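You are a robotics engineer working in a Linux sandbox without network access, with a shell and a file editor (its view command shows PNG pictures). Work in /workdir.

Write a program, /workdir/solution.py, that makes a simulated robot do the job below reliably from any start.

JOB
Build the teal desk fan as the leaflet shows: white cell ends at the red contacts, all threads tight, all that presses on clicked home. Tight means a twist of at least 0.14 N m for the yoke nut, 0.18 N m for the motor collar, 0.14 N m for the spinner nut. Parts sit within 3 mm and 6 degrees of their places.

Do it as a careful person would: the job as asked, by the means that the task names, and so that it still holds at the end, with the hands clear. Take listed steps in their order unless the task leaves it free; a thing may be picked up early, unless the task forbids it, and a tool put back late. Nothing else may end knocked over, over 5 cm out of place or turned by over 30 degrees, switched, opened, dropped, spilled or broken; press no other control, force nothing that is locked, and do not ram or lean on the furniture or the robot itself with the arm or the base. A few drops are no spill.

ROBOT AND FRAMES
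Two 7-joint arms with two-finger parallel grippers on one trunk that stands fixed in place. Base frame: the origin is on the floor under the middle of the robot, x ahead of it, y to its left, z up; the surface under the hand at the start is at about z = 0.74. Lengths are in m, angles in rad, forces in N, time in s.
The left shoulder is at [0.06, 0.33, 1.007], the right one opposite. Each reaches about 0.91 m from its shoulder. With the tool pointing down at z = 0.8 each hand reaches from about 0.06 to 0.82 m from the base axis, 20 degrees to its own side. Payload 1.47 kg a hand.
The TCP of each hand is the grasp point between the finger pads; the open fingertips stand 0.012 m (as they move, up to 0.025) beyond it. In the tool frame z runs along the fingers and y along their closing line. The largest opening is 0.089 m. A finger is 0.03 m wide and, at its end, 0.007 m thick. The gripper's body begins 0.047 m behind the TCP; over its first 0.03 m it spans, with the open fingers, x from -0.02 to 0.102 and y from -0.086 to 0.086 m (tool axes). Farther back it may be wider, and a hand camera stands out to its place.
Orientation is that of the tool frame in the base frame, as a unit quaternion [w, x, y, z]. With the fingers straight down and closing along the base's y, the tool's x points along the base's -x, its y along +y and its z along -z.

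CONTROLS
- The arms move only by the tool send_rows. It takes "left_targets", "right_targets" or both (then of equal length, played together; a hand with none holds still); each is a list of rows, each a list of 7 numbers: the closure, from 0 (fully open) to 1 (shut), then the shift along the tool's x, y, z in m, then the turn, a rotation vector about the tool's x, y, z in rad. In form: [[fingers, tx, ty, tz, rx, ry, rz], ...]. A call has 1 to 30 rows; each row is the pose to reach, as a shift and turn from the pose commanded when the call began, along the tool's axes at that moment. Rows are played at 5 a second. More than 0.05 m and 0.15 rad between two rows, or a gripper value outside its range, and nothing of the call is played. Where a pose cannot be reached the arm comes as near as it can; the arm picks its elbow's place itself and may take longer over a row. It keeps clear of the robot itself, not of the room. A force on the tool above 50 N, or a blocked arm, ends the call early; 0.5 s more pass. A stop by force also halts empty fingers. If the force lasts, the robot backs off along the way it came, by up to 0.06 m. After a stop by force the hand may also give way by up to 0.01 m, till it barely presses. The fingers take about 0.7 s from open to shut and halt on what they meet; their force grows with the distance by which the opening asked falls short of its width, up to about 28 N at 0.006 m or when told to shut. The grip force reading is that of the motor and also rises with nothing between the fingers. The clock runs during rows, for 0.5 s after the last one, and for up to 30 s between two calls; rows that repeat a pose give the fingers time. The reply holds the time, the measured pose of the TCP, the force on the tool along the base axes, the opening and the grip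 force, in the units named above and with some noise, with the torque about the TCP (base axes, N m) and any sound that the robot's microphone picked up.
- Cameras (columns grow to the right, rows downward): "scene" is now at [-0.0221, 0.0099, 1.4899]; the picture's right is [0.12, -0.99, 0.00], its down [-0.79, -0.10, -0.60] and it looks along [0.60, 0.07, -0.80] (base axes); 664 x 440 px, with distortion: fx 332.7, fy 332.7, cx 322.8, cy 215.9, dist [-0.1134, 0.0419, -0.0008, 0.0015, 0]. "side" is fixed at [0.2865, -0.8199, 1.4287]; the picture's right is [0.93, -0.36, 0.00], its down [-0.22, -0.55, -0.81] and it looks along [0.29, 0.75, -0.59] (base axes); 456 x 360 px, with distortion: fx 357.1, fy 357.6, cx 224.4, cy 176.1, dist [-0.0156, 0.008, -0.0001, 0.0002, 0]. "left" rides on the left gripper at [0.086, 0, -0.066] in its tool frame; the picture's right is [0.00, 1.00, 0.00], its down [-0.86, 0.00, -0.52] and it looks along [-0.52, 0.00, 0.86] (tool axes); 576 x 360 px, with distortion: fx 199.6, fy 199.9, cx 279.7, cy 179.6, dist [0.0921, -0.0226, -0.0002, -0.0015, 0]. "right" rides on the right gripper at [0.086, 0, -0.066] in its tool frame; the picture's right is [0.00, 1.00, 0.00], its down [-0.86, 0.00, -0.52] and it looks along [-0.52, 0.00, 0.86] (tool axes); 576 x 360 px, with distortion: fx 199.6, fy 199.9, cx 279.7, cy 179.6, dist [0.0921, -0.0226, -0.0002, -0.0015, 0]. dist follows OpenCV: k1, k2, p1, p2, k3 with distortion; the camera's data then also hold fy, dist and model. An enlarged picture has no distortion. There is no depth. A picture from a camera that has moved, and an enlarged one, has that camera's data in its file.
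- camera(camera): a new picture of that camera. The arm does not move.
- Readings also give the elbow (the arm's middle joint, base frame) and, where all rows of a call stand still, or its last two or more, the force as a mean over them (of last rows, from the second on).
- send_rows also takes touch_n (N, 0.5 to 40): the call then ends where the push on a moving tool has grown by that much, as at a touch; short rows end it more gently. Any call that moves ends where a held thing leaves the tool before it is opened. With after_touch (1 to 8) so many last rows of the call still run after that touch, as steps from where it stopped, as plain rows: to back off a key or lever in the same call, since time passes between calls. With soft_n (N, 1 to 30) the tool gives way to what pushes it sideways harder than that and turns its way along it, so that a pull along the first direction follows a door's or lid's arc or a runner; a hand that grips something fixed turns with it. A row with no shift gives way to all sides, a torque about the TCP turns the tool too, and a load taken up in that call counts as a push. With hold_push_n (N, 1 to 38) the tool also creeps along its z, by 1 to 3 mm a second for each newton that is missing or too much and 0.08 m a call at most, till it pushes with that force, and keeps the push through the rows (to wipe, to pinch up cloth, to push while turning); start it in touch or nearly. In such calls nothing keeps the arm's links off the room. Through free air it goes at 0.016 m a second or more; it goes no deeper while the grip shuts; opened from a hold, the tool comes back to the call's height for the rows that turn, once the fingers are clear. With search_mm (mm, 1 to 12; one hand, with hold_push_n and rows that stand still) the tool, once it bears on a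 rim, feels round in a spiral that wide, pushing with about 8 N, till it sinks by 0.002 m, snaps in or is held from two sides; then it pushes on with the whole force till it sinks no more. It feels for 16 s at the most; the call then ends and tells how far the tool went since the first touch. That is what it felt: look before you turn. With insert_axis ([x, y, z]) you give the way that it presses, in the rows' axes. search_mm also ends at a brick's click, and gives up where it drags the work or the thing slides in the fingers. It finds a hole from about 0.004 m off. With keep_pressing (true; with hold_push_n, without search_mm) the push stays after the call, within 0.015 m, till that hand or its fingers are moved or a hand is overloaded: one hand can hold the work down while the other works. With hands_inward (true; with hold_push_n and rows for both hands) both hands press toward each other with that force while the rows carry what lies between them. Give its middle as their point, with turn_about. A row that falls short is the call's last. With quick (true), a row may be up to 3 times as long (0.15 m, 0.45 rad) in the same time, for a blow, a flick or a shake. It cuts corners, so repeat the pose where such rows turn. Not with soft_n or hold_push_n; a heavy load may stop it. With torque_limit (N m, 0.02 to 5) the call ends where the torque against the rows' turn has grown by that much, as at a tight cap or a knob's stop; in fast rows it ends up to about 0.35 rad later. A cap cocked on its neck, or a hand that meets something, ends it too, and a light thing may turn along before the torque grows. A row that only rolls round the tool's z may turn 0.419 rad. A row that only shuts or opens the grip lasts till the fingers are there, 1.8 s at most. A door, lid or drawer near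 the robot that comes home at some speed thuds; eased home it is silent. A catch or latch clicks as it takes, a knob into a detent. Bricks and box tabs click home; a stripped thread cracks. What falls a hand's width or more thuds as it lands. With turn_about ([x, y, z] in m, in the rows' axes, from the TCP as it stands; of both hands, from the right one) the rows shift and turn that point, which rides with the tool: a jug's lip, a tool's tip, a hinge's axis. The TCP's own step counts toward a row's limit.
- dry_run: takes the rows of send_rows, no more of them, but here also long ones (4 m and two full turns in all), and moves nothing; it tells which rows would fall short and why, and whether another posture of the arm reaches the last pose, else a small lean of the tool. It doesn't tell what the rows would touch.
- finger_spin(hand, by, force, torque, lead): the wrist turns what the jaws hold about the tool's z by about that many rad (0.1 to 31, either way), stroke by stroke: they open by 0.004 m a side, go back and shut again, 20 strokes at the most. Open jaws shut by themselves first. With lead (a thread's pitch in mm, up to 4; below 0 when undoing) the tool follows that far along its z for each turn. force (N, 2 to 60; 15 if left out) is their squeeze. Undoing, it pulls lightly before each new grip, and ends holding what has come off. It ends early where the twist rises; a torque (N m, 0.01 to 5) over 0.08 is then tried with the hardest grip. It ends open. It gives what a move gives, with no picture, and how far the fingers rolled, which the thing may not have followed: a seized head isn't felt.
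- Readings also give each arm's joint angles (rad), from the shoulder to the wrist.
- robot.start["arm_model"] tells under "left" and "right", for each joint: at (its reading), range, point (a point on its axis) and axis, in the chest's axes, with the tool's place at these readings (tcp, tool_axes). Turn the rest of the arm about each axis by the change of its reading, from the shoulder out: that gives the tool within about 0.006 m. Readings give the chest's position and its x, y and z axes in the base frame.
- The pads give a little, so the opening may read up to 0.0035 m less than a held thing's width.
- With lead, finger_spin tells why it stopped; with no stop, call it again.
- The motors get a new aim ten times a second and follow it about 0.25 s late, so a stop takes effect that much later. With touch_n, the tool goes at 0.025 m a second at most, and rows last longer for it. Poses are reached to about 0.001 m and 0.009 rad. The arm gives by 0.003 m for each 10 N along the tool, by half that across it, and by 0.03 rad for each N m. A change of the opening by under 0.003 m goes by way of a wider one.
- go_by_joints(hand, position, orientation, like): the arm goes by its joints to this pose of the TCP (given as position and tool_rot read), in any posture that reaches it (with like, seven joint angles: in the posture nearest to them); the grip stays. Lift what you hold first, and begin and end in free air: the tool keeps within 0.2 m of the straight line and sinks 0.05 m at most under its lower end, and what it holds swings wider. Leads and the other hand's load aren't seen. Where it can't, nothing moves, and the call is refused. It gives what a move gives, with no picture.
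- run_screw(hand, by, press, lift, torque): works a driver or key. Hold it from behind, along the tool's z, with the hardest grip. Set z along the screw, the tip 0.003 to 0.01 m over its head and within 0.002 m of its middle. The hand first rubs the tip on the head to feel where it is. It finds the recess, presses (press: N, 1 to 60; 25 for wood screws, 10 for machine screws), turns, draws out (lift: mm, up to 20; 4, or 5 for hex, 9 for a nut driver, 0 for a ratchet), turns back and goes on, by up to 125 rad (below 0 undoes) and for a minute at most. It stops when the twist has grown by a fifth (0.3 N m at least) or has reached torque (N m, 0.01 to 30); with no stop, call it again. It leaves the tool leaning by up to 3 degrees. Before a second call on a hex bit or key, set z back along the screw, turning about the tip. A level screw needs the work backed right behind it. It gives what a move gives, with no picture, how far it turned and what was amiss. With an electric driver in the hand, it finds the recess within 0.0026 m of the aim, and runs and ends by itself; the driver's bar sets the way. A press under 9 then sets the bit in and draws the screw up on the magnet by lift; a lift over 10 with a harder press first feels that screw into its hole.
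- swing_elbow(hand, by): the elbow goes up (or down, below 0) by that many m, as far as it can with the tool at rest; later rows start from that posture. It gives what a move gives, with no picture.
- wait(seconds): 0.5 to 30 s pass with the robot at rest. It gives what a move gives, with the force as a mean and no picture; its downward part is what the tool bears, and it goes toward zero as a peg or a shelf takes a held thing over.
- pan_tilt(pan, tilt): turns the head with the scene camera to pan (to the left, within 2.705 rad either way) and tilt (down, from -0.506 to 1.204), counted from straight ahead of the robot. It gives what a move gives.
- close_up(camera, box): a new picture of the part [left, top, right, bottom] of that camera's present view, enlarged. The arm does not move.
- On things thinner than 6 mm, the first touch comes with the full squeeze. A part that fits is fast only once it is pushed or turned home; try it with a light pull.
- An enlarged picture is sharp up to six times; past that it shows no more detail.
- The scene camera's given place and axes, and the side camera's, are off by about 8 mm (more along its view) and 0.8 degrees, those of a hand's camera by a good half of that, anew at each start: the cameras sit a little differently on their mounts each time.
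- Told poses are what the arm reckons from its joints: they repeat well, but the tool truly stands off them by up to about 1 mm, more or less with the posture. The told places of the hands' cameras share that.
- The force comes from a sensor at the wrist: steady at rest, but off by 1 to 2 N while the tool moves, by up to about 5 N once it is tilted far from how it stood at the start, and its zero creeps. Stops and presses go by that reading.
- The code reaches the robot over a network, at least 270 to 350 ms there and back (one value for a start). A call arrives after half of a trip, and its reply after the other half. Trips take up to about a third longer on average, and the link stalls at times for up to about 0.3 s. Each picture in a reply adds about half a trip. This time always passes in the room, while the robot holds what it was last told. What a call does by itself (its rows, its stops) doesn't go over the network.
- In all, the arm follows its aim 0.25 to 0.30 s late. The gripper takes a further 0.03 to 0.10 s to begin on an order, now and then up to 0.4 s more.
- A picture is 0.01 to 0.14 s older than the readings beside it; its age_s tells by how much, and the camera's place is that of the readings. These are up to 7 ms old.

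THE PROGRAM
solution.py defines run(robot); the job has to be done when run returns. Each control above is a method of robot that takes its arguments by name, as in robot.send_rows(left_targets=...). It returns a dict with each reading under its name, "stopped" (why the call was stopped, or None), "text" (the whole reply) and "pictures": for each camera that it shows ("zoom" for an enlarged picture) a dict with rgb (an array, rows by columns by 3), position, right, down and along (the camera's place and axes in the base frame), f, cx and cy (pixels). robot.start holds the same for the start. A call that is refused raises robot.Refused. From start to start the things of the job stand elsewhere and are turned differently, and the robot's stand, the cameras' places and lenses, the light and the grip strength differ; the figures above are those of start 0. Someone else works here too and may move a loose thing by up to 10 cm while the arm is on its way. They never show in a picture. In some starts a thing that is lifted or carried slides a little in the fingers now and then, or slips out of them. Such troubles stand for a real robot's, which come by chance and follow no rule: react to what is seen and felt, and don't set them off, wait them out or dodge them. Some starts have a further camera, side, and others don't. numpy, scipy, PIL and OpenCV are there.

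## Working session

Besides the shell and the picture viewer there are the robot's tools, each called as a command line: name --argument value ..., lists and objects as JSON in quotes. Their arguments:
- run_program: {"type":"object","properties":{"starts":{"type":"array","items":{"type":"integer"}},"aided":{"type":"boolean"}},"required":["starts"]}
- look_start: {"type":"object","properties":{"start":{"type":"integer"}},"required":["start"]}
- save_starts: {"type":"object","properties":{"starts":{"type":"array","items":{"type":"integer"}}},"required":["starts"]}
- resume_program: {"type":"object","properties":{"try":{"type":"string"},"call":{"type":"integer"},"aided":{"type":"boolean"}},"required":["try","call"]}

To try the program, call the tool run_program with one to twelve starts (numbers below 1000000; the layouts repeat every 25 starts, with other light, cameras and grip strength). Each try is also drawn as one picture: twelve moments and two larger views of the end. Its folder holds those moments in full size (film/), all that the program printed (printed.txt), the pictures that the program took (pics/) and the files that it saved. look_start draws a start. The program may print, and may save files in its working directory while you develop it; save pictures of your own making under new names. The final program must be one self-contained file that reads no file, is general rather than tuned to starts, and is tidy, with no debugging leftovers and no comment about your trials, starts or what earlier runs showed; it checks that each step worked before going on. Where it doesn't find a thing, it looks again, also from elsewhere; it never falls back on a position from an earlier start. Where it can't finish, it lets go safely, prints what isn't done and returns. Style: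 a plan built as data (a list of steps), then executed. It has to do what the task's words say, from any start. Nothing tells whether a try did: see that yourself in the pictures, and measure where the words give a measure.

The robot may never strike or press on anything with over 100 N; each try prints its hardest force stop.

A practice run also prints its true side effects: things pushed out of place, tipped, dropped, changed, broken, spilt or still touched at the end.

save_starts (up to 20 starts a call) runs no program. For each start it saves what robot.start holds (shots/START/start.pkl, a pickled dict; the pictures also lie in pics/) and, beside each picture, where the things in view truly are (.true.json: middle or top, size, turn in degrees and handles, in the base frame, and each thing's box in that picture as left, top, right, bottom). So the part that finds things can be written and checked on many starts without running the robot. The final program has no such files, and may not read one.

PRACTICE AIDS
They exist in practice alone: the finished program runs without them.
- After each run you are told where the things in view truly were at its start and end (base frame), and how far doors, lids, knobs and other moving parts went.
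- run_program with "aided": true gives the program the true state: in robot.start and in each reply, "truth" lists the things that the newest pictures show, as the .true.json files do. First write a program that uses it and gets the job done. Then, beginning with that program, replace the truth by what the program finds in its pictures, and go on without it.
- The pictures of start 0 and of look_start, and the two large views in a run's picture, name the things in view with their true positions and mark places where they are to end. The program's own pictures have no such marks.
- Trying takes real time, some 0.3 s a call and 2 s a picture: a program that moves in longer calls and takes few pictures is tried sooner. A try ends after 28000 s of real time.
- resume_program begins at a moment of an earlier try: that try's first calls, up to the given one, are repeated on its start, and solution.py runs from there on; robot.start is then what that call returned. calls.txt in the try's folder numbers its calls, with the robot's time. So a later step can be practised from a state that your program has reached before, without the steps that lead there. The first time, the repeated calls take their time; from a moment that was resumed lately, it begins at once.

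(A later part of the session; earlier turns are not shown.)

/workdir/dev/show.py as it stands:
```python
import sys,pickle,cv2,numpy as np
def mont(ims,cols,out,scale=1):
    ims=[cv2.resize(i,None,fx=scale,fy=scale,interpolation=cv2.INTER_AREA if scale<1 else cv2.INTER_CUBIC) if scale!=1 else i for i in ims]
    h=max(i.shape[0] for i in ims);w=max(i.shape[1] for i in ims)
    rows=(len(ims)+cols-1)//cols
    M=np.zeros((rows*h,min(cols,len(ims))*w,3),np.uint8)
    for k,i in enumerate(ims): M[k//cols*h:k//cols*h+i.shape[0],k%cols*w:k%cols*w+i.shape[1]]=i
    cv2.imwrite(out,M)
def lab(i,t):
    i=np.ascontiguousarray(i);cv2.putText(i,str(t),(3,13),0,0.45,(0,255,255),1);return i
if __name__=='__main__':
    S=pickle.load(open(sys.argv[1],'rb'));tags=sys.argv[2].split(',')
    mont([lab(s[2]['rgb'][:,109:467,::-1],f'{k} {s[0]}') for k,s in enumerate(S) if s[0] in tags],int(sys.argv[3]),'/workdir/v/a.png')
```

```bash
cd /workdir; cat src/parts.py; cat dev/build.py dev/hooks.py dev/ck.py
```

```text
# --------------------------------------------------------------------------
# The things on the bench (mm; the origin is the middle of the underside)
# --------------------------------------------------------------------------

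BOTH = (-1, 1)
CELL_ROWS = (-4, 30)
ALONG_X = pose((0, 0, 9.2 * MM), (0, math.pi / 2, 0))
FAINT = dict(top=0.3, side=0.0, foot=0.0)
BLANK = dict(top=0.0, side=0.0, foot=0.0)

BASE = Shape(
    360,
    Solid(oblong(137.5, 127.5), 0, 4.5, "teal", top=0.3, side=0.7, foot=0.6),
    Solid(oblong(132.5, 122.5, corner=5), 4.5, 12.6, "teal", [oblong(128.4, 118.4, corner=3)], top=0.5, side=0, foot=0),
    *(Solid(oblong(52, 8, 0, y), 4, 7.6, "dark") for y in CELL_ROWS),
    *(Solid(oblong(4.2, 16, 34.95 * k, y), 4, 20.75, "red" if k > 0 else "dark") for y in CELL_ROWS for k in BOTH),
    *(Solid(oblong(5.8, 2.8, 22 * i, y + 11.1 * k), 4, 17.2, "dark") for y in CELL_ROWS for i in BOTH for k in BOTH),
    *(Solid(oblong(17.5, 69.7, 52 * k, 14), 4, 10.5, "teal", [oblong(15.5, 67.5, 52 * k, 14)], **FAINT) for k in BOTH),
    *(Solid(oblong(3.6, 28, 40.5 * k, -42), 4, 11.8, "teal", **FAINT) for k in BOTH))

WEIGHT = Shape(180, Solid(oblong(12.1, 64), 0, 19.9, "light", mirror=True, side=0.4, foot=0.3, fillet=0.8))

CELL = Shape(
    360,
    Solid(disc(18.5), -32.3, 24.5, "purple", top=0.5, foot=1.0, frame=ALONG_X),
    Solid(disc(18.5), 24.5, 31.6, "light", foot=0.5, fillet=0.2, frame=ALONG_X),
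    Solid(disc(8), 31.6, 33, frame=ALONG_X, **BLANK))

BOARD = Shape(
    180,
    Solid(oblong(75.8, 24), 0, 2.4, "lime", side=0, foot=0.1),
    Solid(oblong(13.7, 21.2), 2.4, 11.5, "dark", foot=0.5),
    *(Solid(oblong(11.9, 12, 22 * k), 2.4, 9.6, "light", mirror=True, side=0.2, foot=0.1) for k in BOTH),
    *(Solid(disc(5.9, 22 * k), 9.6, 36, "light", mirror=True, side=0.4) for k in BOTH))

SHELL = Shape(
    360,
    Solid(oblong(136.6, 126.2, corner=5.7), 0, 27.25, "teal", side=0.5, fillet=2.0),
    *(Solid(disc(8.75, 22 * k, -42), 27.25, 27.3, "dark", top=3.0, side=0, foot=0) for k in BOTH),
    Solid(oblong(18, 18, 0, 14), 27.3, 31.5, "teal", top=0.7, side=0.5, foot=0.5),
    Solid(disc(8, 0, 14), 32.7, 48.3, "grey", top=0.3, side=1.5),
    Solid(disc(6, 0, 14), 48.3, 49.7, top=0.7, side=0, foot=0))

KNOB = Shape(0, Solid(disc(20.4), 0, 13.7, "light", side=0.4, fillet=0.8))

YOKE = Shape(
    180,
    Solid(oblong(144, 26), 0, 5.6, "light", [oblong(18.8, 18.8)], side=0.3),
    *(Solid(oblong(8, 26, 76 * k), 0, 94.3, "light", top=0.2) for k in BOTH),
    *(Solid(oblong(8, 7.67, 76 * k, 9.165 * i), 94.3, 109, "light", top=0.3, foot=0) for k in BOTH for i in BOTH),
    *(Solid(oblong(8, 5.7, 76 * k, 10.15 * i), 109, 111, "light", side=0, foot=0) for k in BOTH for i in BOTH))

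NUT = Shape(0, Solid(disc(30.2), 4, 16.2, "dark", [disc(8.65)], side=0.4),
            Solid(disc(22), 0, 4, "dark", [disc(8.65)], **FAINT))

DRUM = Shape(
    180,
    Solid(disc(130.4), 0, 51.8, "teal", [disc(125.1)], side=0.5),
    Solid(disc(38), 0, 19.9, "teal", [disc(32.1)], side=0.3, foot=0),
    *(Solid(oblong(3, 16, 12.8 * k), 3, 19.9, "teal", top=0.7, side=0, foot=0) for k in BOTH),
    *(Solid(oblong(6.5, 18.2, 68.25 * k), 25, 39, "teal", top=1.5, side=0.5) for k in BOTH),
    *(Solid(oblong(8.6, 9.9, 75.8 * k), 29.2, 38.7, "teal", top=3.0, side=1.5, foot=1.0) for k in BOTH))

CLIP = Shape(180, Solid(oblong(14.6, 30.8), 0, 6, "dark", top=0.6, side=0.6, foot=1.0),
             Solid(oblong(11.3, 30.3), 6, 13.3, "dark", side=0.6, foot=0))

MOTOR = Shape(
    180,
    Solid(disc(28.1, flats=22), 0, 21.7, "light", mirror=True, side=0.3, foot=0.2, fillet=0.2),
    Solid(disc(11.9), 21.7, 27, "orange", side=0.7, foot=0.7),
    Solid(disc(5.9), 27, 53.7, "grey", top=0.4, side=0.6, mirror=True))

COLLAR = Shape(0, Solid(disc(46.3), 12, 15, "light", [disc(14.8)], side=0, foot=0),
               Solid(disc(46.3), 0, 12, "light", top=0, side=0.3))

BLADE = np.array([(10.6, -7.8, 0.2), (23.4, -14.1, 0.2), (37.7, -18.5, 0.2), (54.1, -17.6, 0.2),
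                  (54.3, 17.6, 11.3), (41.2, 7.8, 11.3), (27.7, 3.5, 11.0), (13.0, 1.7, 11.1)])
IMPELLER = Shape(
    72,
    Solid(disc(26), 0, 19, "grey", [disc(6.6)], side=0.3, foot=0),
    *(Sheet(apply(flat_mm(degrees=72 * k), BLADE), "grey", 0.4) for k in range(5)))

SPINNER = Shape(0, Solid(disc(22.4), 0, 10, "orange", top=0.4, side=0.4),
                Solid(disc(19.9), 10, 12.7, "orange", top=0.7, side=0, foot=0))

GRILLE = Shape(
    0,
    Solid(disc(136.7), 0, 21.9, "light", [disc(125.2)], side=0.5),
    Solid(disc(86.5), 19, 21.9, "light", [disc(82.1)], **FAINT),
    Solid(disc(42.2), 19, 31.5, "light", [disc(30.6)], side=0.2, foot=0))

CAP = Shape(0, Solid(disc(38.3), 6, 13.2, "light", mirror=True, side=0.3, foot=0.2, fillet=0.8),
            Solid(disc(29), 0, 6, **BLANK))

RACK_FLOOR = 6.2 * MM
RACK = Shape(
    180,
    Solid(oblong(71.5, 63.3), 0, 6.2, "dark", side=0.5, foot=0.5),
    *(Solid(oblong(6, 3, 26 * k, y), 6.2, 15, "dark", **FAINT) for k in BOTH for y in (-28, -6, 6, 28)))

LEAFLET = Shape(360, Solid(oblong(305, 510, 152.5), -3, 0, "light", side=0, foot=0,
                           frame=pose(rotvec=(0, -math.radians(55), 0))))

BENCH = Shape(180, Solid(oblong(845, 1222), -1, 0, "mat", side=0, foot=0))


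def grounded(shape, T):
    """How a shape that is turned like T rests over the origin of a level surface."""
    return shifted(T, -np.r_[apply(T, shape.middle)[:2], apply(T, shape.corners)[:, 2].min()])


TOPPLED = {
    WEIGHT: [(0, 90)],
    BOARD: [(108, 0)],
    KNOB: [(90, 0), (180, 0)],
    YOKE: [(90, 0)],
    NUT: [(90, 0), (180, 0)],
    CLIP: [(0, 90), (180, 0)],
    MOTOR: [(0, 90), (90, 0), (0, 104), (108, 0)],
    COLLAR: [(90, 0), (180, 0)],
    SPINNER: [(90, 0), (180, 0)],
    CAP: [(90, 0), (180, 0)],
}


def rests(shape):
    """The ways in which a shape may come to rest, the upright one first."""
    return [np.eye(4)] + [grounded(shape, pose(rotvec=np.radians([*tip, 0]))) for tip in TOPPLED.get(shape, ())]
import sys,re
# build.py [resume=path] [until=N] [extra=file] | final
FILES=('geom','shape','parts','picture','detect','arm','world','eyes','grips','handler','builder')
src=''.join(open(f'/workdir/src/{f}.py').read() for f in FILES)
cfg={k:(int(v) if v.isdigit() else v) for k,v in (a.split('=') for a in sys.argv[1:])}
if 'resume' in cfg: cfg['resume']='/workdir/runs/'+cfg['resume']
src+=open('/workdir/dev/hooks.py').read().replace('__CONFIG__',repr(cfg))
if 'extra' in cfg: src+=open('/workdir/dev/'+cfg['extra']).read()
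compile(src,'solution.py','exec')
open('/workdir/solution.py','w').write(src)


# ---- development only ----
import os, pickle, time, json, traceback
np.set_printoptions(precision=2, suppress=True, linewidth=200)
DEV = dict(calls=0, clock=0.0, n=0, t0=time.time())
CONFIG = __CONFIG__
LOG = open('log.txt', 'w')


def trace(*a):
    pic = next((x for x in a if isinstance(x, Picture)), None)
    sight = next((x for x in a if isinstance(x, Fit)), None)
    shape = next((x for x in a if isinstance(x, Shape)), None)
    tag = ''
    if pic is not None and sight is not None and a[0] != 'seen':
        DEV['n'] += 1
        tag = f"#{DEV['n']}"
        os.makedirs('fits', exist_ok=True)
        im = cv2.resize(pic.rgb[..., ::-1].astype(np.uint8), None, fx=1.5, fy=1.5, interpolation=cv2.INTER_CUBIC)
        view = sight.views[0]
        to_camera = inv(pic.camera) @ sight.pose
        if len(view.points):
            good = (np.abs(view.misses(to_camera)) < 1.5 * max(1, 0.25 * MM / view.grain)) & (view.weight > 0)
            for p, ok in zip(pic.pixels(apply(to_camera, view.points)), good):
                q = ((p + 0.5) * 1.5 - 0.5) * 16
                cv2.circle(im, (int(q[0]), int(q[1])), 12, (0, 255, 255) if ok else (255, 0, 255), -1, cv2.LINE_AA, 4)
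        cv2.putText(im, f'{tag} {a[0]} {a[1]}', (4, 16), 0, 0.55, (0, 255, 255), 1)
        cv2.imwrite(f"fits/{DEV['n']:03d}_{a[0]}_{a[1]}.jpg", im, [1, 92])
        names = {v: k for k, v in globals().items() if isinstance(v, Shape)}
        pickle.dump(dict(rgb=pic.rgb.astype(np.uint8), told=pic.told, camera=pic.camera, f=pic.f, centre=pic.centre, cast=pic.cast,
                         pose=sight.pose, shape=names.get(shape), call=DEV['calls'],
                         screens=[(next((n for s, n in names.items() if s.solids is solids), None), inv(b)) for solids, b in pic.screens],
                         arms=[(x.pose, x.gap) for x in DEV['builder'].arms]),
                    open(f"fits/{DEV['n']:03d}.pkl", 'wb'))
    words = [f'{x:.2f}' if isinstance(x, float) else str(x) for x in a if not isinstance(x, (Picture, Fit, Shape))]
    LOG.write(f"[{DEV['calls']} {DEV['clock']:.0f}s] {' '.join(words)} {tag}\n")
    LOG.flush()


class Counted:
    def __init__(self, robot):
        self.robot, self.Refused = robot, robot.Refused
        self.start = robot.start

    def __getattr__(self, name):
        def call(**kw):
            DEV['calls'] += 1
            reply = getattr(self.robot, name)(**kw)
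            DEV['clock'] = reply.get('clock', DEV['clock'])
            DEV['reply'] = reply
            with open('replies.txt', 'a') as f:
                f.write(f"[{DEV['calls']}] {name} {({k: v for k, v in kw.items() if 'targets' not in k})} {[(len(v), np.round(v[-1], 4).tolist()) for k, v in kw.items() if 'targets' in k]}\n{reply['text']}\n")
            if reply.get('truth'):
                DEV['truth'] = reply['truth']
            return reply
        return call


class Saver(pickle.Pickler):
    def persistent_id(self, x):
        if isinstance(x, Counted):
            return 'robot'
        if isinstance(x, Shape):
            return next(k for k, v in globals().items() if v is x)
        if isinstance(x, type) and globals().get(x.__name__) is x:
            return x.__name__
        return None


class Loader(pickle.Unpickler):
    def persistent_load(self, k):
        return DEV['robot'] if k == 'robot' else globals()[k]


def checkpoint(builder, number, name):
    view = builder.eyes.survey_view
    if view is not None:
        view.rgb = view.smooth = view.taken = None
        view.clues, view.screens = {}, []
    Saver(open(f'ck_{name}.pkl', 'wb')).dump((builder.__dict__, number, DEV['calls']))
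    trace('CHECKPOINT', name, 'call', DEV['calls'], 'real', round(time.time() - DEV['t0']))


def dev_steps(builder):
    DEV['builder'] = builder
    first = 0
    if CONFIG.get('resume'):
        state, first, DEV['calls'] = Loader(open(CONFIG['resume'], 'rb')).load()
        builder.__dict__.update(state)
        for arm in builder.arms:
            arm.sounds = []
    else:
        builder.prepare()
    for number in range(first, min(len(PLAN), CONFIG.get('until', 99))):
        checkpoint(builder, number, number)
        trace('=== STEP', number, PLAN[number].title)
        yield PLAN[number]
    checkpoint(builder, number + 1, number + 1)


_run = run


def run(robot):
    DEV['robot'] = Counted(robot)
    if CONFIG.get('resume'):
        DEV['robot'].start = pickle.load(open('/workdir/shots/0/start.pkl', 'rb'))
    try:
        _run(DEV['robot'])
    except Exception:
        print(traceback.format_exc()[-1200:])
    print('calls', DEV['calls'], 'real', round(time.time() - DEV['t0']), 'cpu', round(time.process_time()))
import sys,os,pickle
sys.path.insert(0,'/workdir/dev')
FILES=('geom','shape','parts','picture','detect','arm','world','eyes','grips','handler','builder')
os.makedirs('/tmp/ck',exist_ok=True); os.chdir('/tmp/ck')
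for f in FILES: exec(compile(open(f'/workdir/src/{f}.py').read(),f'/workdir/src/{f}.py','exec'))
exec(open('/workdir/dev/hooks.py').read().replace('__CONFIG__','{}'))
from show import mont,lab
def trace(*a): print(*[round(x,3) if isinstance(x,float) else x for x in a if not isinstance(x,(Fit,Picture,Shape))])
def load(path):
    DEV['robot']=None
    b=Builder.__new__(Builder)
    b.__dict__.update(Loader(open('/workdir/runs/'+path,'rb')).load()[0]); DEV['builder']=b
    return b
def loadfit(path):
    d=pickle.load(open('/workdir/runs/'+path,'rb'))
    t=d['told']
    p=Picture(dict(rgb=d['rgb'],position=t[:3,3],right=t[:3,0],down=t[:3,1],along=t[:3,2],f=d['f'],cx=d['centre'][0],cy=d['centre'][1]),inv(t)@d['camera'],d['cast'])
    for n,T in d['screens']:
        if n: p.screen(globals()[n],T)
        else: p.screen(fingers_shape(round(min(d['arms'],key=lambda a:norm(a[0][:3,3]-T[:3,3]))[1],3)),T)
    return p,d
def draw(im,pic,shape,T,col=(0,255,255),k=1,off=(0,0)):
    ev=EdgeView(shape,pic,inv(pic.camera)@T)
    for p in pic.project(apply(T,ev.points)):
        q=((p-off+0.5)*k-0.5)*16; cv2.circle(im,(int(q[0]),int(q[1])),10,col,-1,cv2.LINE_AA,4)
```

```bash
cd /workdir/runs/014_start6; grep -nE "STEP (10|15|17)|stroke|tighten|lower|after (nut|collar|spinner)" log.txt | sed -n '1,200p' | grep -vE "lower" | cut -c1-190 | head -120
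```

```text
231:[318 494s] === STEP 10 yoke nut 
251:[346 537s] stroke 0 7.34 [0.54 1.17 7.34] 1.69 [-2.6  0.9  4.6] [-0.08  0.1   0.03] 30.00 [] None 
252:[348 545s] stroke 1 6.84 [0.74 1.37 6.84] 1.70 [0.2 3.3 2.2] [-0.12  0.1   0.03] 29.60 [] None 
253:[350 550s] stroke 2 6.34 [0.74 1.17 6.34] 1.70 [0.4 3.2 1.4] [-0.13  0.12  0.04] 28.90 [] None 
254:[352 556s] stroke 3 6.14 [0.64 1.07 6.64] 1.70 [0.3 3.  1.9] [-0.1   0.1   0.01] 29.60 [] None 
255:[354 562s] stroke 4 6.04 [0.94 1.07 6.24] 1.70 [-0.1  2.8  2.4] [-0.08  0.09  0.03] 30.00 [] None 
256:[356 567s] stroke 5 5.84 [1.04 0.67 6.04] 1.70 [0.3 2.6 2.3] [-0.07  0.08 -0.01] 29.60 [] None 
257:[358 573s] stroke 6 5.74 [0.44 0.87 5.84] 1.70 [0.3 3.3 1.8] [-0.14  0.09  0.01] 28.90 [] None 
258:[360 578s] stroke 7 5.44 [1.04 0.77 5.54] 1.70 [0.1 2.9 2.4] [-0.08  0.07 -0.01] 29.60 [] None 
259:[362 584s] stroke 8 5.14 [1.04 0.67 5.14] 1.70 [0.3 2.3 2.3] [-0.08  0.01  0.02] 30.00 [] None 
260:[364 590s] stroke 9 4.84 [1.04 0.57 5.24] 1.70 [0.2 2.1 2. ] [-0.08  0.09  0.02] 29.60 [] None 
261:[366 595s] stroke 10 4.64 [0.34 1.57 4.84] 1.70 [-0.4  3.2  1.3] [-0.14  0.09  0.02] 28.90 [] None 
262:[368 601s] stroke 11 4.34 [0.64 1.07 4.54] 1.70 [0.1 3.5 1.8] [-0.21  0.08  0.03] 29.60 [] None 
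263:[370 606s] stroke 12 3.94 [0.64 0.87 4.14] 1.70 [-0.1  3.   1.8] [-0.08  0.1   0.03] 30.00 [] None 
264:[372 612s] stroke 13 3.44 [0.64 0.97 3.94] 1.70 [0.3 3.1 1.7] [-0.1   0.09  0.  ] 29.60 [] None 
265:[374 618s] stroke 14 3.24 [0.84 0.57 3.64] 1.70 [0.3 2.3 1.4] [-0.05  0.13  0.  ] 29.30 [] None 
266:[376 623s] stroke 15 3.14 [0.84 0.77 3.64] 1.69 [0.2 2.7 1.6] [-0.08  0.05  0.  ] 29.60 [] None 
267:[378 629s] stroke 16 2.94 [0.64 0.97 3.34] 1.70 [0.3 3.1 1.7] [-0.13  0.12  0.03] 30.00 [] None 
268:[380 634s] stroke 17 2.74 [0.54 0.97 3.04] 1.70 [0.3 3.  1.8] [-0.09  0.1  -0.02] 29.60 [] None 
269:[382 640s] stroke 18 2.44 [0.34 1.27 2.84] 1.70 [0.5 2.8 1.4] [-0.08  0.09  0.  ] 29.30 [] None 
270:[384 646s] stroke 19 2.14 [0.94 0.57 2.64] 1.70 [0.4 2.1 2.1] [-0.03  0.06  0.01] 29.60 [] None 
271:[386 652s] stroke 20 1.84 [0.84 0.87 1.64] 1.70 [-0.1  2.8  1.9] [-0.09  0.06 -0.02] 30.00 [] None 
272:[388 657s] stroke 21 1.64 [0.94 0.87 1.34] 1.67 [1.1 1.2 0.4] [-0.04  0.05 -0.12] 29.60 [] stopped in row 5 (right hand): the torque grew by the amount asked; the commanded pose is now t
276:[393 666s] tighten [1.04 1.47 2.34] 0.09 [ 0.5 -4.4 10.8] [-0.23  0.13  0.21] 28.90 [] 
277:[394 667s] tighten [1.14 1.47 2.14] 0.19 [ 0.5 -2.5  9.8] [-0.14  0.11  0.24] 28.90 [] 
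278:[395 668s] tighten [1.24 1.57 2.04] 0.28 [-0.3 -1.9 10.3] [-0.22  0.1   0.32] 29.30 [] 
280:[399 672s] after nut [  -0.52   13.73   32.9     0.      0.   1897.2 ] [] 
340:[490 810s] === STEP 15 collar 
358:[523 866s] stroke 0 5.58 [0.68 0.7  5.58] 2.80 [-0.2 -0.1  3.1] [-0.08  0.09  0.03] 45.20 [] None 
359:[525 876s] stroke 1 4.98 [ 0.38 -0.3   4.58] 2.80 [0.7 0.5 0.2] [-0.01  0.05  0.01] 46.00 [] None 
360:[527 883s] stroke 2 4.28 [ 0.18 -0.5   4.28] 2.80 [ 1.1 -2.   1.6] [-0.08  0.07  0.03] 46.00 [] None 
361:[529 890s] stroke 3 3.68 [ 0.18 -0.4   3.38] 2.80 [ 0.2 -1.1  0.6] [-0.03  0.07  0.01] 45.20 [] None 
362:[531 897s] stroke 4 2.68 [ 0.18 -0.    3.08] 2.80 [ 0.4 -0.6  2.8] [-0.03  0.07  0.02] 45.20 [] None 
363:[533 904s] stroke 5 1.88 [0.28 0.3  1.98] 2.80 [0.7 0.6 0.8] [-0.08  0.08  0.  ] 46.00 [] None 
364:[535 910s] stroke 6 1.08 [ 0.68 -0.4   0.98] 2.24 [ 0.6 -0.3  0.7] [-0.05  0.1  -0.28] 46.00 [] stopped in row 7 (right hand): the torque grew by the amount asked; the commanded pose is 
368:[540 919s] tighten [0.78 0.4  0.68] 0.09 [ 0.5 -0.4  7.9] [-0.18  0.12  0.14] 45.60 [] 
369:[541 920s] tighten [0.48 1.1  0.78] 0.18 [-0.3 -0.3  7.7] [-0.18  0.08  0.39] 46.00 [] 
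371:[545 924s] after collar [   0.7    -0.02    9.8     0.      0.   2709.  ] [] 
388:[568 959s] === STEP 17 spinner nut 
405:[600 1011s] stroke 0 5.09 [ 0.31 -0.97  5.09] 2.80 [-0.5  1.6  3.6] [-0.02  0.05  0.01] 21.70 [] None 
406:[602 1020s] stroke 1 4.69 [-0.29 -0.57  4.09] 2.81 [-0.2  0.   2.6] [0.02 0.06 0.01] 22.00 [] None 
407:[604 1027s] stroke 2 4.39 [0.01 0.33 4.29] 2.81 [-0.3  0.7  2.3] [0.01 0.08 0.01] 21.70 [] None 
408:[606 1033s] stroke 3 3.79 [-0.19 -0.27  3.49] 2.80 [-0.1 -1.1  1.8] [-0.05  0.04 -0.01] 22.00 [] None 
409:[608 1040s] stroke 4 3.19 [ 0.01 -0.37  2.99] 2.80 [-0.5  0.5  2.1] [-0.06  0.04  0.01] 21.70 [] None 
410:[610 1046s] stroke 5 2.79 [-0.09  0.03  2.29] 2.81 [-0.5  0.8  2.4] [-0.03  0.02  0.01] 22.00 [] None 
411:[612 1052s] stroke 6 2.29 [-0.29 -0.17  1.39] 2.80 [ 0.3 -0.1 -0.4] [-0.02  0.   -0.03] 21.70 [] None 
412:[614 1059s] stroke 7 1.79 [0.01 0.03 1.49] 2.81 [-0.2  0.4  2.4] [-0.05  0.    0.01] 21.70 [] None 
413:[616 1065s] stroke 8 1.39 [-0.39 -0.27  0.69] 2.81 [-0.2  0.   1.9] [0.01 0.07 0.  ] 21.70 [] None 
414:[618 1072s] stroke 9 0.79 [-0.19 -0.47  0.29] 2.80 [-0.5  0.6  2.4] [-0.07  0.    0.01] 21.70 [] None 
415:[620 1078s] stroke 10 0.39 [ 0.01 -0.57 -0.11] 2.81 [-0.6  0.4  2. ] [-0.02  0.03  0.01] 21.70 [] None 
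416:[622 1084s] stroke 11 0.09 [ 0.01 -0.17 -0.51] 2.81 [-0.5  0.4  1.9] [-0.01  0.03  0.01] 21.70 [] None 
417:[624 1091s] stroke 12 -0.41 [ 0.01 -0.17 -0.81] 2.81 [-0.2 -1.4  1.8] [-0.05  0.03  0.01] 22.00 [] None 
418:[626 1097s] stroke 13 -0.71 [-0.39 -0.27 -0.91] 1.31 [ 0.  -0.3 -0.1] [-0.02  0.01 -0.17] 21.70 [] stopped in row 5 (left hand): the torque grew by the amount asked; the commanded pose i
422:[631 1104s] tighten [ 0.71 -0.77 -0.21] 0.09 [-1.2  1.5  7.8] [-0.01  0.05  0.11] 21.70 [] 
423:[632 1106s] tighten [ 0.41 -0.77 -0.31] 0.18 [0.  0.8 6.1] [-0.06  0.05  0.16] 21.70 [] 
424:[633 1107s] tighten [ 0.61 -1.07 -0.31] 0.28 [-0.7  0.8  6.5] [0.03 0.07 0.15] 21.70 [] 
425:[634 1108s] tighten [ 0.41 -1.17 -0.31] 0.38 [-0.5  0.3  6.1] [-0.05  0.05  0.22] 21.70 [] 
426:[635 1109s] tighten [ 0.41 -1.17 -0.41] 0.48 [-0.8  0.4  5.9] [-0.05  0.04  0.28] 21.70 [] 
428:[639 1113s] after spinner [    0.44     0.55    46.5     -0.      -0.   -3050.59] [] 
```

```bash
cd /workdir; cat src/picture.py src/detect.py
```

```text
# --------------------------------------------------------------------------
# Pictures, and fitting shapes to their edges
# --------------------------------------------------------------------------

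class Picture:
    """An enlarged picture (which has no distortion) with its camera."""

    def __init__(self, data, correction=np.eye(4), cast=0.0):
        self.rgb = np.asarray(data["rgb"], np.float32)
        self.smooth = cv2.GaussianBlur(self.rgb, (0, 0), 1.0)
        axes = np.array([data["right"], data["down"], data["along"]], float).T
        self.told = pose(data["position"], Rotation.from_matrix(axes).as_rotvec())
        self.camera = self.told @ correction
        self.cast = cast
        self.f, self.centre = float(data["f"]), np.array([data["cx"], data["cy"]], float)
        self.size = np.array(self.rgb.shape[1::-1])
        self.screens = []
        self.taken = np.zeros(self.rgb.shape[:2], np.uint8)
        self.clues = {}

    def pixels(self, points):
        """Pixels of points given in the camera's frame."""
        return self.f * points[..., :2] / np.maximum(points[..., 2:], 1e-3) + self.centre

    def project(self, points):
        return self.pixels(apply(inv(self.camera), points))

    def shows(self, pixels, margin=0.0):
        return np.all((pixels >= margin) & (pixels <= self.size - 1 - margin), -1)

    def grain(self, point):
        """The size of a pixel at that point."""
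        return float(apply(inv(self.camera), point)[2]) / self.f

    def screen(self, shape, T):
        """Notes a known thing, which hides what lies behind it and is nothing else."""
        self.screens.append((shape.solids, inv(T)))
        for solid in shape.solids:
            corners = apply(inv(self.camera) @ T, solid.corners)
            if corners[:, 2].min() > 5 * MM:
                cv2.fillConvexPoly(self.taken, cv2.convexHull(np.rint(self.pixels(corners)).astype(np.int32)), 1)

    def screened(self, points):
        hidden = np.zeros(len(points), bool)
        for solids, back in self.screens:
            doubt = ~hidden & (sample(self.taken, self.project(points)[None])[0] > 0 if len(points) else False)
            hidden[doubt] = hidden_by(solids, apply(back, points[doubt]), apply(back, self.camera[:3, 3]))
        return hidden


def sample(image, pixels):
    places = pixels.astype(np.float32)
    return cv2.remap(image, places[..., 0], places[..., 1], cv2.INTER_LINEAR, borderMode=cv2.BORDER_REPLICATE)


def mosaic(tiles):
    """Joins enlarged pictures of one camera into one."""
    f = min(tile["f"] for tile in tiles)
    boxes = [(np.array([[0, 0], tile["rgb"].shape[1::-1]]) - [tile["cx"], tile["cy"]]) * f / tile["f"] for tile in tiles]
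    low = np.min([box[0] for box in boxes], 0)
    size = tuple(int(x) for x in np.max([box[1] for box in boxes], 0) - low)
    total = np.zeros((size[1], size[0], 4), np.float32)
    for tile, box in zip(tiles, boxes):
        rows, columns = (np.minimum(np.arange(n), np.arange(n)[::-1]) for n in tile["rgb"].shape[:2])
        share = np.outer(np.minimum(rows, 20) + 0.01, np.minimum(columns, 20) + 0.01)[..., None]
        layer = np.concatenate([tile["rgb"] * share, share], 2).astype(np.float32)
        total += cv2.warpAffine(layer, np.c_[np.eye(2) * f / tile["f"], box[0] - low], size)
    return dict(tiles[0], rgb=total[..., :3] / np.maximum(total[..., 3:], 1e-9), f=f, cx=-low[0], cy=-low[1])


class EdgeView:
    """The edges of a shape that one picture should show, and where it does show them."""

    STEP = 0.5
    NOISE = 2.0

    def __init__(self, shape, picture, to_camera):
        self.picture = picture
        self.grain = max(float(apply(to_camera, shape.middle)[2]), 0.03) / picture.f
        points, ways, out, trust = seen_edges(shape.solids, inv(to_camera)[:3, 3], max(4 * self.grain, 0.5 * MM))
        seen = picture.shows(picture.pixels(apply(to_camera, points)), 4)
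        seen[seen] = ~picture.screened(apply(picture.camera @ to_camera, points[seen] + 0.3 * MM * out[seen]))
        self.points, self.ways, self.trust = points[seen], ways[seen], trust[seen]
        self.share = float(self.trust.sum() / max(trust.sum(), 1e-6))

    def steepness(self, to_camera, count):
        """How fast the colour changes across each edge, at count steps to either side."""
        self.at = self.picture.pixels(apply(to_camera, self.points))
        way = self.picture.pixels(apply(to_camera, self.points + 1e-4 * self.ways)) - self.at
        way /= np.linalg.norm(way, axis=1, keepdims=True) + 1e-12
        self.normals, self.found = way[:, ::-1] * [1, -1], self.at
        if not len(way):
            return np.zeros((0, 2 * count + 1))
        across = self.at[:, None] + np.arange(-count - 1, count + 2)[:, None] * self.STEP * self.normals[:, None]
        profile = sum(sample(self.picture.smooth, across + k * way[:, None]) for k in (-3, -1.5, 0, 1.5, 3)) / 5
        return np.linalg.norm(profile[:, 2:] - profile[:, :-2], axis=2) / (2 * self.STEP)

    def match(self, to_camera, reach):
        """Looks across each edge, up to reach pixels, for the step in colour that belongs to it."""
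        count = int(reach / self.STEP) + 1
        slope, offsets = self.steepness(to_camera, count + 1), np.arange(-count, count + 1) * self.STEP
        left, middle, right = slope[:, :-2], slope[:, 1:-1], slope[:, 2:]
        worth = np.where((middle >= left) & (middle > right) & (middle > self.NOISE), np.sqrt(middle), 0)
        best = np.argmax(worth * np.exp(-1.5 * (offsets / reach) ** 2), 1)
        a, b, c, worth = (x[np.arange(len(best)), best] for x in (left, middle, right, worth))
        offset = offsets[best] + self.STEP * np.clip(0.5 * (a - c) / np.minimum(a - 2 * b + c, -1e-6), -1, 1)
        self.found = self.at + offset[:, None] * self.normals
        self.weight = self.trust * ramp(worth ** 2, self.NOISE, 4 * self.NOISE)

    def misses(self, to_camera):
        return np.sum((self.picture.pixels(apply(to_camera, self.points)) - self.found) * self.normals, 1)

    def support(self, to_camera):
        """How much of the edges the picture shows where they should be."""
        near = np.exp(-0.5 * (self.misses(to_camera) / max(1.0, 0.25 * MM / self.grain)) ** 2)
        return float(np.sum(np.minimum(2 * self.weight, self.trust) * near))


@dataclass
class Fit:
    values: np.ndarray
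    doubt: np.ndarray
    agreement: float
    share: float
    views: list
    pose: np.ndarray = None
    score: float = 0.0


def adjust(shape, pictures, placing, spread, reach):
    """Finds the values for which placing(values), the shape's pose in each camera, fits the pictures."""
    free = np.flatnonzero(spread)
    values, stiffness = np.zeros(len(spread)), 1 / np.array(spread, float)[free] ** 2
    for k, fraction in enumerate((1, 0.8, 0.6, 0.45, 0.3, 0.2, 0, 0)):
        places = placing(values)
        if k in (0, 4):
            views = [EdgeView(shape, picture, place) for picture, place in zip(pictures, places)]
        moved = [placing(values + 1e-6 * np.eye(len(spread))[j]) for j in free]
        normal, pull = np.diag(stiffness), values[free] * stiffness
        for i, view in enumerate(views):
            span = max(2.0, max(fraction * reach, 0.35 * MM) / view.grain)
            view.match(places[i], span)
            miss = view.misses(places[i])
            slopes = np.array([view.misses(other[i]) - miss for other in moved]).T / 1e-6
            weight = 0.3 * view.weight / (miss ** 2 + (span / 3) ** 2)
            normal, pull = normal + slopes.T @ (slopes * weight[:, None]), pull + slopes.T @ (weight * miss)
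        values[free] -= np.linalg.solve(normal, pull)
    doubt = np.zeros(len(spread))
    doubt[free] = np.sqrt(np.diag(np.linalg.inv(normal)))
    support = sum(view.support(place) for view, place in zip(views, placing(values)))
    agreement = support / max(sum(view.trust.sum() for view in views), 1e-6)
    return Fit(values, doubt, float(agreement), max(view.share for view in views), views)


def fit(shape, pictures, T, spread, reach, frame=None):
    """Fits a pose, which may shift and turn by about spread along the axes of frame."""
    frame = pose(apply(T, shape.middle)) if frame is None else frame
    rest, cameras = inv(frame) @ T, [inv(picture.camera) @ frame for picture in pictures]
    result = adjust(shape, pictures, lambda x: [camera @ nudge(x) @ rest for camera in cameras], spread, reach)
    result.pose = frame @ nudge(result.values) @ rest
    return result


TRIALS = np.vstack([np.zeros(6), qmc.Halton(6, seed=0).random(4000) * 2 - 1])


def fit_widely(shape, picture, T, spread, frame=None):
    """Tries poses all over three times the spread, and fits the best of them."""
    frame = pose(apply(T, shape.middle)) if frame is None else frame
    rest, camera = inv(frame) @ T, inv(picture.camera) @ frame
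    view = EdgeView(shape, picture, camera @ rest)
    sizes = np.array(spread) * (1, 1, 1, *[shape.radius] * 3)
    trials = 3 * TRIALS[:, np.argsort(np.argsort(-sizes))] * spread
    count = int(3 * norm(sizes) / view.grain / view.STEP) + 1
    steep = np.sqrt(np.minimum(view.steepness(camera @ rest, count), 12 * view.NOISE))
    steep = maximum_filter1d(steep, 1 + 2 * int(0.2 * MM / view.grain / view.STEP), axis=1)
    slopes = np.array([view.misses(camera @ nudge(1e-6 * step) @ rest) for step in np.eye(6)]) / 1e-6
    moves = trials @ slopes / view.STEP
    merits = steep[np.arange(len(steep)), np.clip(np.rint(moves).astype(int) + count, 0, 2 * count)] @ view.trust
    best = fit(shape, [picture], T, spread, 1.5 * MM, frame)
    for _ in range(4):
        k = np.argmax(merits)
        other = fit(shape, [picture], frame @ nudge(trials[k]) @ rest, spread, MM, frame)
        best = other if other.agreement > best.agreement + 0.02 else best
        merits[np.linalg.norm((trials - trials[k]) * (1, 1, 1, *[shape.radius] * 3), axis=1) < 1.5 * MM] = 0
    best.values = twist(inv(frame) @ best.pose @ inv(rest))
    return best


def on_level(shape, shift=20 * MM, turn=0.3, T=np.eye(4)):
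    """The spread of a thing that rests on a level surface."""
    return (shift, shift, 0, 0, 0, turn if shape.period or abs(T[2, 2]) < 0.9 else 0)


# --------------------------------------------------------------------------
# Searching pictures for shapes by their colours and edges
# --------------------------------------------------------------------------

COLOURS = ("mat", "teal", "lime", "light", "grey", "dark", "purple", "orange", "red")
SLANTS = 8
UNKNOWN = 0.3


def chroma(rgb):
    logs = np.log(rgb + 8.0)
    return logs[..., 1] - logs[..., 0], logs[..., 2] - logs[..., 1]


def colour_cast(rgb):
    """How much too blue a camera shows the green mat."""
    green, blue = chroma(cv2.GaussianBlur(np.asarray(rgb, np.float32), (0, 0), 1.5))
    mat = (green > 0.4) & (blue < 0.05)
    return float(np.median((blue + 0.1 * green)[mat])) + 0.085 if mat.sum() > 500 else 0.0


def colour_maps(rgb, cast):
    green, blue = chroma(rgb)
    blue = blue - cast
    value = rgb[..., 1]
    usual = float(np.median(value[green > 0.2])) if np.mean(green > 0.2) > 0.02 else 90.0
    nearby = cv2.resize(cv2.medianBlur(value[::6, ::6].astype(np.uint8), 11), value.shape[::-1])
    neutral = ramp(np.abs(green), 0.3, 0.14) * ramp(np.abs(blue), 0.35, 0.2)
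    bluish = blue + 0.1 * green
    maps = dict(
        mat=np.maximum(ramp(green, 0.0, 0.15) * ramp(bluish, 0.04, -0.02), UNKNOWN),
        teal=ramp(green, 0.08, 0.25) * ramp(bluish, -0.06, -0.01),
        lime=ramp(green, 0.0, 0.1) * ramp(blue + 0.25 * green, 0.03, -0.06),
        light=neutral * ramp(value / usual, 0.7, 1.25),
        grey=neutral,
        dark=neutral * ramp(value / np.maximum(usual, nearby), 2.0, 1.1),
        purple=ramp(blue - green, 0.15, 0.45) * ramp(blue, 0.05, 0.2),
        orange=ramp(blue, -0.2, -0.4) * ramp(green, 0.15, 0.0),
        red=ramp(green, -0.05, -0.3) * ramp(np.abs(blue), 0.35, 0.2))
    return [maps[name] for name in COLOURS]


def edge_maps(rgb):
    root = cv2.GaussianBlur(np.sqrt(np.maximum(rgb, 0)), (0, 0), 0.7)
    across, down = (cv2.Sobel(root, cv2.CV_32F, *axis, scale=1 / 8) for axis in ((1, 0), (0, 1)))
    xx, xy, yy = (np.sum(a * b, 2) for a, b in ((across, across), (across, down), (down, down)))
    angles = np.arange(SLANTS) * math.pi / SLANTS
    slopes = [np.sqrt(np.maximum(s * s * xx - 2 * s * c * xy + c * c * yy, 0))
              for s, c in zip(np.sin(angles).tolist(), np.cos(angles).tolist())]
    maps = []
    for k in range(SLANTS):
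        strength = np.maximum(slopes[k] - slopes[k - SLANTS // 2], 0) ** 2
        maps.append(cv2.blur(cv2.dilate(strength / (strength + 0.04), np.ones((2, 2))), (2, 2), anchor=(0, 0)))
    return maps


def shrinkage(tolerance, grain):
    return 2 ** (max(0, round(2 * math.log2(tolerance / grain))) / 2)


def clues(picture, shrink):
    """Maps of how much each pixel looks like each colour and each slant of edge, at a coarser size."""
    if shrink not in picture.clues:
        small = cv2.resize(picture.rgb, None, fx=1 / shrink, fy=1 / shrink, interpolation=cv2.INTER_AREA)
        maps = colour_maps(cv2.GaussianBlur(small, (0, 0), 0.6), picture.cast) + edge_maps(small)
        picture.clues[shrink] = np.pad(np.array(maps, np.float32), ((0, 0), (1, 1), (1, 1)), constant_values=UNKNOWN), 0
    maps, known = picture.clues[shrink]
    if known != len(picture.screens):
        taken = np.pad(cv2.resize(picture.taken, (maps.shape[2] - 2, maps.shape[1] - 2), interpolation=cv2.INTER_AREA), 1)
        maps[:, taken > 0] = UNKNOWN
        picture.clues[shrink] = maps, len(picture.screens)
    return maps


@functools.lru_cache(maxsize=4000)
def probes(shape, eye, tolerance):
    """Points on and round a shape as seen from an eye, what each should look like, and its weight."""
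    eye, rng = shape.middle + np.array(eye), np.random.default_rng(0)
    spacing = max(1.5 * tolerance, shape.radius / 14)
    points, ways, out, trust = seen_edges(shape.solids, eye, spacing)
    rows = [np.c_[points, ways, np.full(len(trust), -1), np.outer(trust / trust.sum(), [1, 0, 0])]]
    patches = {}
    for solid in (solid for solid in shape.solids if solid.colour):
        skin, normals, flank = solid.skin(spacing)
        area = np.sum(normals * (eye - skin), 1) * ~(flank & solid.mirror) * np.where(flank, 0.6, 1.0)
        patches.setdefault(solid.colour, []).append(np.c_[skin + 0.1 * MM * normals, area][area > 0])
    sight = (points - eye) / np.linalg.norm(points - eye, axis=1, keepdims=True)
    aside = np.cross(ways, sight)
    aside *= (np.sign(np.sum(aside * out, 1)) / (np.linalg.norm(aside, axis=1) + 1e-9))[:, None]
    patches["mat"] = [np.c_[points + (2 * tolerance + MM) * aside + 2 * shape.radius * sight, trust]]
    for colour, patch in patches.items():
        patch = np.vstack(patch)
        patch = patch[rng.permutation(len(patch))[:160]]
        patch = patch[~hidden_by(shape.solids, patch[:, :3], eye)][:60]
        if colour == "mat":
            patch[:, :3] += 2 * shape.radius * (eye - patch[:, :3]) / np.linalg.norm(eye - patch[:, :3], axis=1, keepdims=True)
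        weight = patch[:, 3] / max(patch[:, 3].sum(), 1e-9) * len(patch) ** 0.5
        rows.append(np.c_[patch[:, :3], np.tile([0, 0, 0, COLOURS.index(colour)], (len(patch), 1)),
                          np.outer(weight, [0, 0, 1] if colour == "mat" else [0, 1, 0])])
    rows = np.vstack(rows)
    return rows[:, :3], rows[:, 3:6], rows[:, 6].astype(int), rows[:, 7:] / np.maximum(rows[:, 7:].sum(0), 1e-9)


def likeness(shape, picture, T, shifts, tolerance):
    """For the shape at T and each shift: how well its edges, its colours and the mat round it show."""
    middle, back = apply(T, shape.middle), inv(picture.camera)
    eye = apply(inv(T), picture.camera[:3, 3]) - shape.middle
    distance = 1.3 ** round(math.log(norm(eye), 1.3))
    eye = np.round(eye / norm(eye) * 8) / 8 * distance
    points, ways, layers, weights = probes(shape, tuple(eye), tolerance)
    shrink = shrinkage(tolerance, picture.grain(middle))
    maps = clues(picture, shrink)
    points = apply(back @ T, points)
    way = picture.pixels(points + 1e-4 * ways @ (back @ T)[:3, :3].T) - picture.pixels(points)
    slant = np.rint(np.arctan2(way[:, 1], way[:, 0]) / math.pi * SLANTS).astype(int) % SLANTS
    layers = np.where(layers < 0, len(COLOURS) + slant, layers)
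    shifts = (shifts @ back[:3, :3].T).astype(np.float32)
    x, y, z = (points[:, k].astype(np.float32) + shifts[:, k, None] for k in range(3))
    scale = np.float32(picture.f / shrink) / z
    centre = ((picture.centre + 0.5) / shrink + 1).tolist()
    columns = np.clip(x * scale + centre[0], 0, maps.shape[2] - 1).astype(np.int32)
    rows = np.clip(y * scale + centre[1], 0, maps.shape[1] - 1).astype(np.int32)
    return maps.ravel()[(layers * maps.shape[1] + rows) * maps.shape[2] + columns] @ weights


def merit(marks):
    edges, colours, mat = np.moveaxis(marks, -1, 0)
    return (edges + 0.02) ** 0.5 * (colours + 0.02) ** 0.5 * (0.5 + 0.5 * mat)


def coarseness(shape):
    return float(np.clip(shape.radius / 20, 1.25 * MM, 8 * MM))


def search(shape, picture, places, rest=np.eye(4), yaws=None, keep=3, tolerance=None):
    """The likeliest poses of a shape at the given places, best first. rest is how it lies at yaw 0."""
    tolerance = tolerance or coarseness(shape)
    if yaws is None:
        period = shape.period if abs(rest[2, 2]) > 0.99 else 2 * math.pi
        yaws = np.linspace(0, period, max(1, round(period * shape.radius / tolerance / 2.5)), endpoint=False)
    found = []
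    tiles = np.round((places[:, :2] - places[:, :2].mean(0)) / 0.16)
    for tile in np.unique(tiles, axis=0):
        batch = places[np.all(tiles == tile, 1)]
        centre = batch.mean(0)
        for yaw in yaws:
            T = flat(*centre, yaw) @ rest
            merits = merit(likeness(shape, picture, T, batch - centre, tolerance))
            for _ in range(keep):
                k = np.argmax(merits)
                found.append((merits[k], shifted(T, batch[k] - centre)))
                merits[np.linalg.norm(batch - batch[k], axis=1) < 4 * tolerance] = 0
    best = []
    for _, T in sorted(found, key=lambda item: -item[0]):
        near = [other for other in best if norm(apply(T, shape.middle) - apply(other, shape.middle)) < 6 * tolerance]
        apart = [abs(wrap(norm(rotvec(inv(other) @ T)), shape.period or 1e-6)) * shape.radius for other in near]
        if min(apart, default=1.0) > 6 * tolerance and (len(near) < 2 or len(places) == 1):
            best.append(T)
        if len(best) == keep:
            break
    return best


def polish(shape, picture, T):
    """Fits a pose that a search has given, and scores it."""
    tolerance, spread = coarseness(shape), on_level(shape, T=T)
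    if picture.grain(T[:3, 3]) < tolerance / 2:
        tolerance = max(tolerance / 2.5, 0.7 * MM)
        turns = np.linspace(-3, 3, 7) * 1.5 * tolerance / shape.radius if spread[5] else [0.0]
        middle = apply(T, shape.middle)
        T = search(shape, picture, grid(middle, 4 * tolerance, tolerance), shifted(T, -middle), turns, 1, tolerance)[0]
    result = fit(shape, [picture], T, spread, 2.5 * tolerance)
    if shape is DRUM and tilt_of(T) < 0.1:
        poses = search(shape.key, picture, result.pose[None, :3, 3], keep=5, tolerance=tolerance)
        turned = [fit(shape.key, [picture], T, on_level(shape, 0.5 * MM), 2 * tolerance) for T in poses]
        T = max(turned, key=lambda other: other.agreement).pose
        result = fit(shape, [picture], T, spread, tolerance)
    result.score = score(shape, picture, result)
    return result


def score(shape, picture, result):
    tolerance = max(coarseness(shape) / 2.5, 0.7 * MM, picture.grain(result.pose[:3, 3]))
    marks = likeness(shape, picture, result.pose, np.zeros((1, 3)), tolerance)[0]
    return float(merit(np.r_[(marks[0] + result.agreement * result.share ** 0.5) / 2, marks[1:]]))


def promising(shape, picture, places, rest=np.eye(4)):
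    """Those places at which the picture shows some edges and enough of the shape's main colour."""
    grain = picture.grain(places.mean(0))
    shrink = shrinkage(coarseness(shape), grain)
    maps = clues(picture, shrink)
    width = 1 + 2 * int(0.8 * shape.radius / grain / shrink)
    pixels = picture.project(places + apply(rest, shape.middle))
    worth = picture.shows(pixels)
    colour = maps[COLOURS.index(max(shape.solids[:2], key=lambda solid: solid.colour == "dark").colour)]
    for layer, least in ((colour, 0.04), (maps[len(COLOURS):].max(0) ** 3, 0.04)):
        amount = cv2.blur(np.where(layer > UNKNOWN + 0.01, layer, 0), (width, width))
        columns, rows = np.clip((pixels + 0.5) / shrink + 1, 0, np.array(amount.shape[::-1]) - 1).astype(int).T
        worth &= amount[rows, columns] > least
    return places[worth]


def sightings(shape, picture, places, rest=np.eye(4), keep=4):
    """Scored fits of a shape at the most likely of the given places, best first."""
    places = promising(shape, picture, places, rest)
    poses = search(shape, picture, places, rest, keep=keep) if len(places) else []
    return sorted((polish(shape, picture, T) for T in poses), key=lambda result: -result.score)
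```

```bash
cd /workdir/runs; for d in 013_* 014_*; do echo == $d; grep -B1 -E "\] after" $d/log.txt | grep locate | awk '{printf "%s %s/%s  ", $4,$5,$6}'; echo; done; for d in 014_*; do echo == $d; grep -B1 -E "\] lower" $d/log.txt | grep locate | awk '{printf "%s %s/%s  ", $4,$5,$6}'; echo; done; tail -5 014_start6/printed.txt; ls 014_start6
```

```text
== 013_start0
board 0.66/0.94  shell 0.88/0.95  knob2 0.84/1.00  knob1 0.86/1.00  yoke 0.87/0.95  nut 0.74/0.89  drum 0.87/0.90  clip2 0.79/0.90  clip1 0.64/1.00  
== 014_start2

== 014_start5
weight2 0.65/0.90  weight1 0.67/0.90  cell1 0.73/0.86  cell2 0.76/0.84  board 0.53/0.94  shell 0.91/0.97  knob2 0.59/1.00  knob1 0.58/1.00  yoke 0.87/0.95  nut 0.75/0.94  drum 0.78/0.93  clip1 0.81/1.00  
== 014_start6
weight1 0.75/0.90  weight2 0.71/0.91  cell1 0.73/0.84  cell2 0.71/0.84  board 0.74/0.94  shell 0.86/0.94  knob1 0.85/1.00  knob2 0.85/1.00  yoke 0.81/0.95  nut 0.78/0.95  drum 0.90/0.93  clip1 0.80/0.79  clip2 0.88/1.00  motor 0.90/0.94  collar 0.92/0.94  impeller 0.88/0.97  spinner 0.85/0.88  grille 0.77/0.99  cap 0.72/0.93  
== 014_start7
weight1 0.88/0.90  weight2 0.75/0.90  cell2 0.58/0.87  cell1 0.65/0.84  board 0.73/0.94  shell 0.80/0.96  knob1 0.84/1.00  knob2 0.83/1.00  yoke 0.79/0.95  nut 0.75/0.88  drum 0.85/0.93  clip2 0.88/0.78  clip1 0.90/1.00  motor 0.71/0.93  collar 0.86/0.93  impeller 0.86/0.96  
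== 014_start2
base 0.70/0.67  base 0.68/0.66  base 0.66/0.67  base 0.71/0.66  base 0.70/0.67  base 0.66/0.66  base 0.66/0.67  base 0.70/0.66  base 0.69/0.67  base 0.65/0.66  
== 014_start5
base 0.70/0.67  base 0.65/0.66  base 0.65/0.66  base 0.74/0.82  base 0.74/0.67  base 0.75/0.59  base 0.64/0.63  base 0.52/0.44  base 0.55/0.44  base 0.54/0.44  shell 0.88/0.92  shell 0.91/0.88  shell 0.80/0.68  shell 0.89/0.55  yoke 0.81/0.87  yoke 0.87/0.46  
== 014_start6
base 0.72/0.68  base 0.71/0.68  base 0.77/0.86  base 0.76/0.76  base 0.71/0.65  base 0.78/0.57  base 0.81/0.47  base 0.70/0.49  shell 0.87/0.93  shell 0.88/0.66  shell 0.79/0.60  shell 0.78/0.61  shell 0.84/0.51  yoke 0.81/0.87  yoke 0.78/0.29  yoke 0.89/0.40  drum 0.84/0.67  motor 0.86/0.95  motor 0.93/0.42  motor 0.83/0.09  drum 0.91/0.40  grille 0.81/0.67  
== 014_start7
base 0.80/0.83  base 0.80/0.83  base 0.81/0.83  base 0.68/0.81  base 0.69/0.68  base 0.65/0.60  base 0.60/0.66  base 0.63/0.22  shell 0.83/0.93  shell 0.82/0.85  shell 0.73/0.68  shell 0.79/0.54  yoke 0.88/0.88  yoke 0.75/0.29  yoke 0.90/0.41  drum 0.72/0.70  motor 0.75/0.91  motor 0.87/0.42  
weight: the weight1 does not go home
weight: the weight1 has slipped out of the fingers
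weight: the weight1 has slipped out of the fingers
calls 700 real 1503 cpu 80
calls.txt
ck_0.pkl
ck_1.pkl
ck_10.pkl
ck_11.pkl
ck_12.pkl
ck_13.pkl
ck_14.pkl
ck_15.pkl
ck_16.pkl
ck_17.pkl
ck_18.pkl
ck_19.pkl
ck_2.pkl
ck_20.pkl
ck_3.pkl
ck_4.pkl
ck_5.pkl
ck_6.pkl
ck_7.pkl
ck_8.pkl
ck_9.pkl
film
film.png
fits
log.txt
pics
printed.txt
replies.txt
solution.py
```

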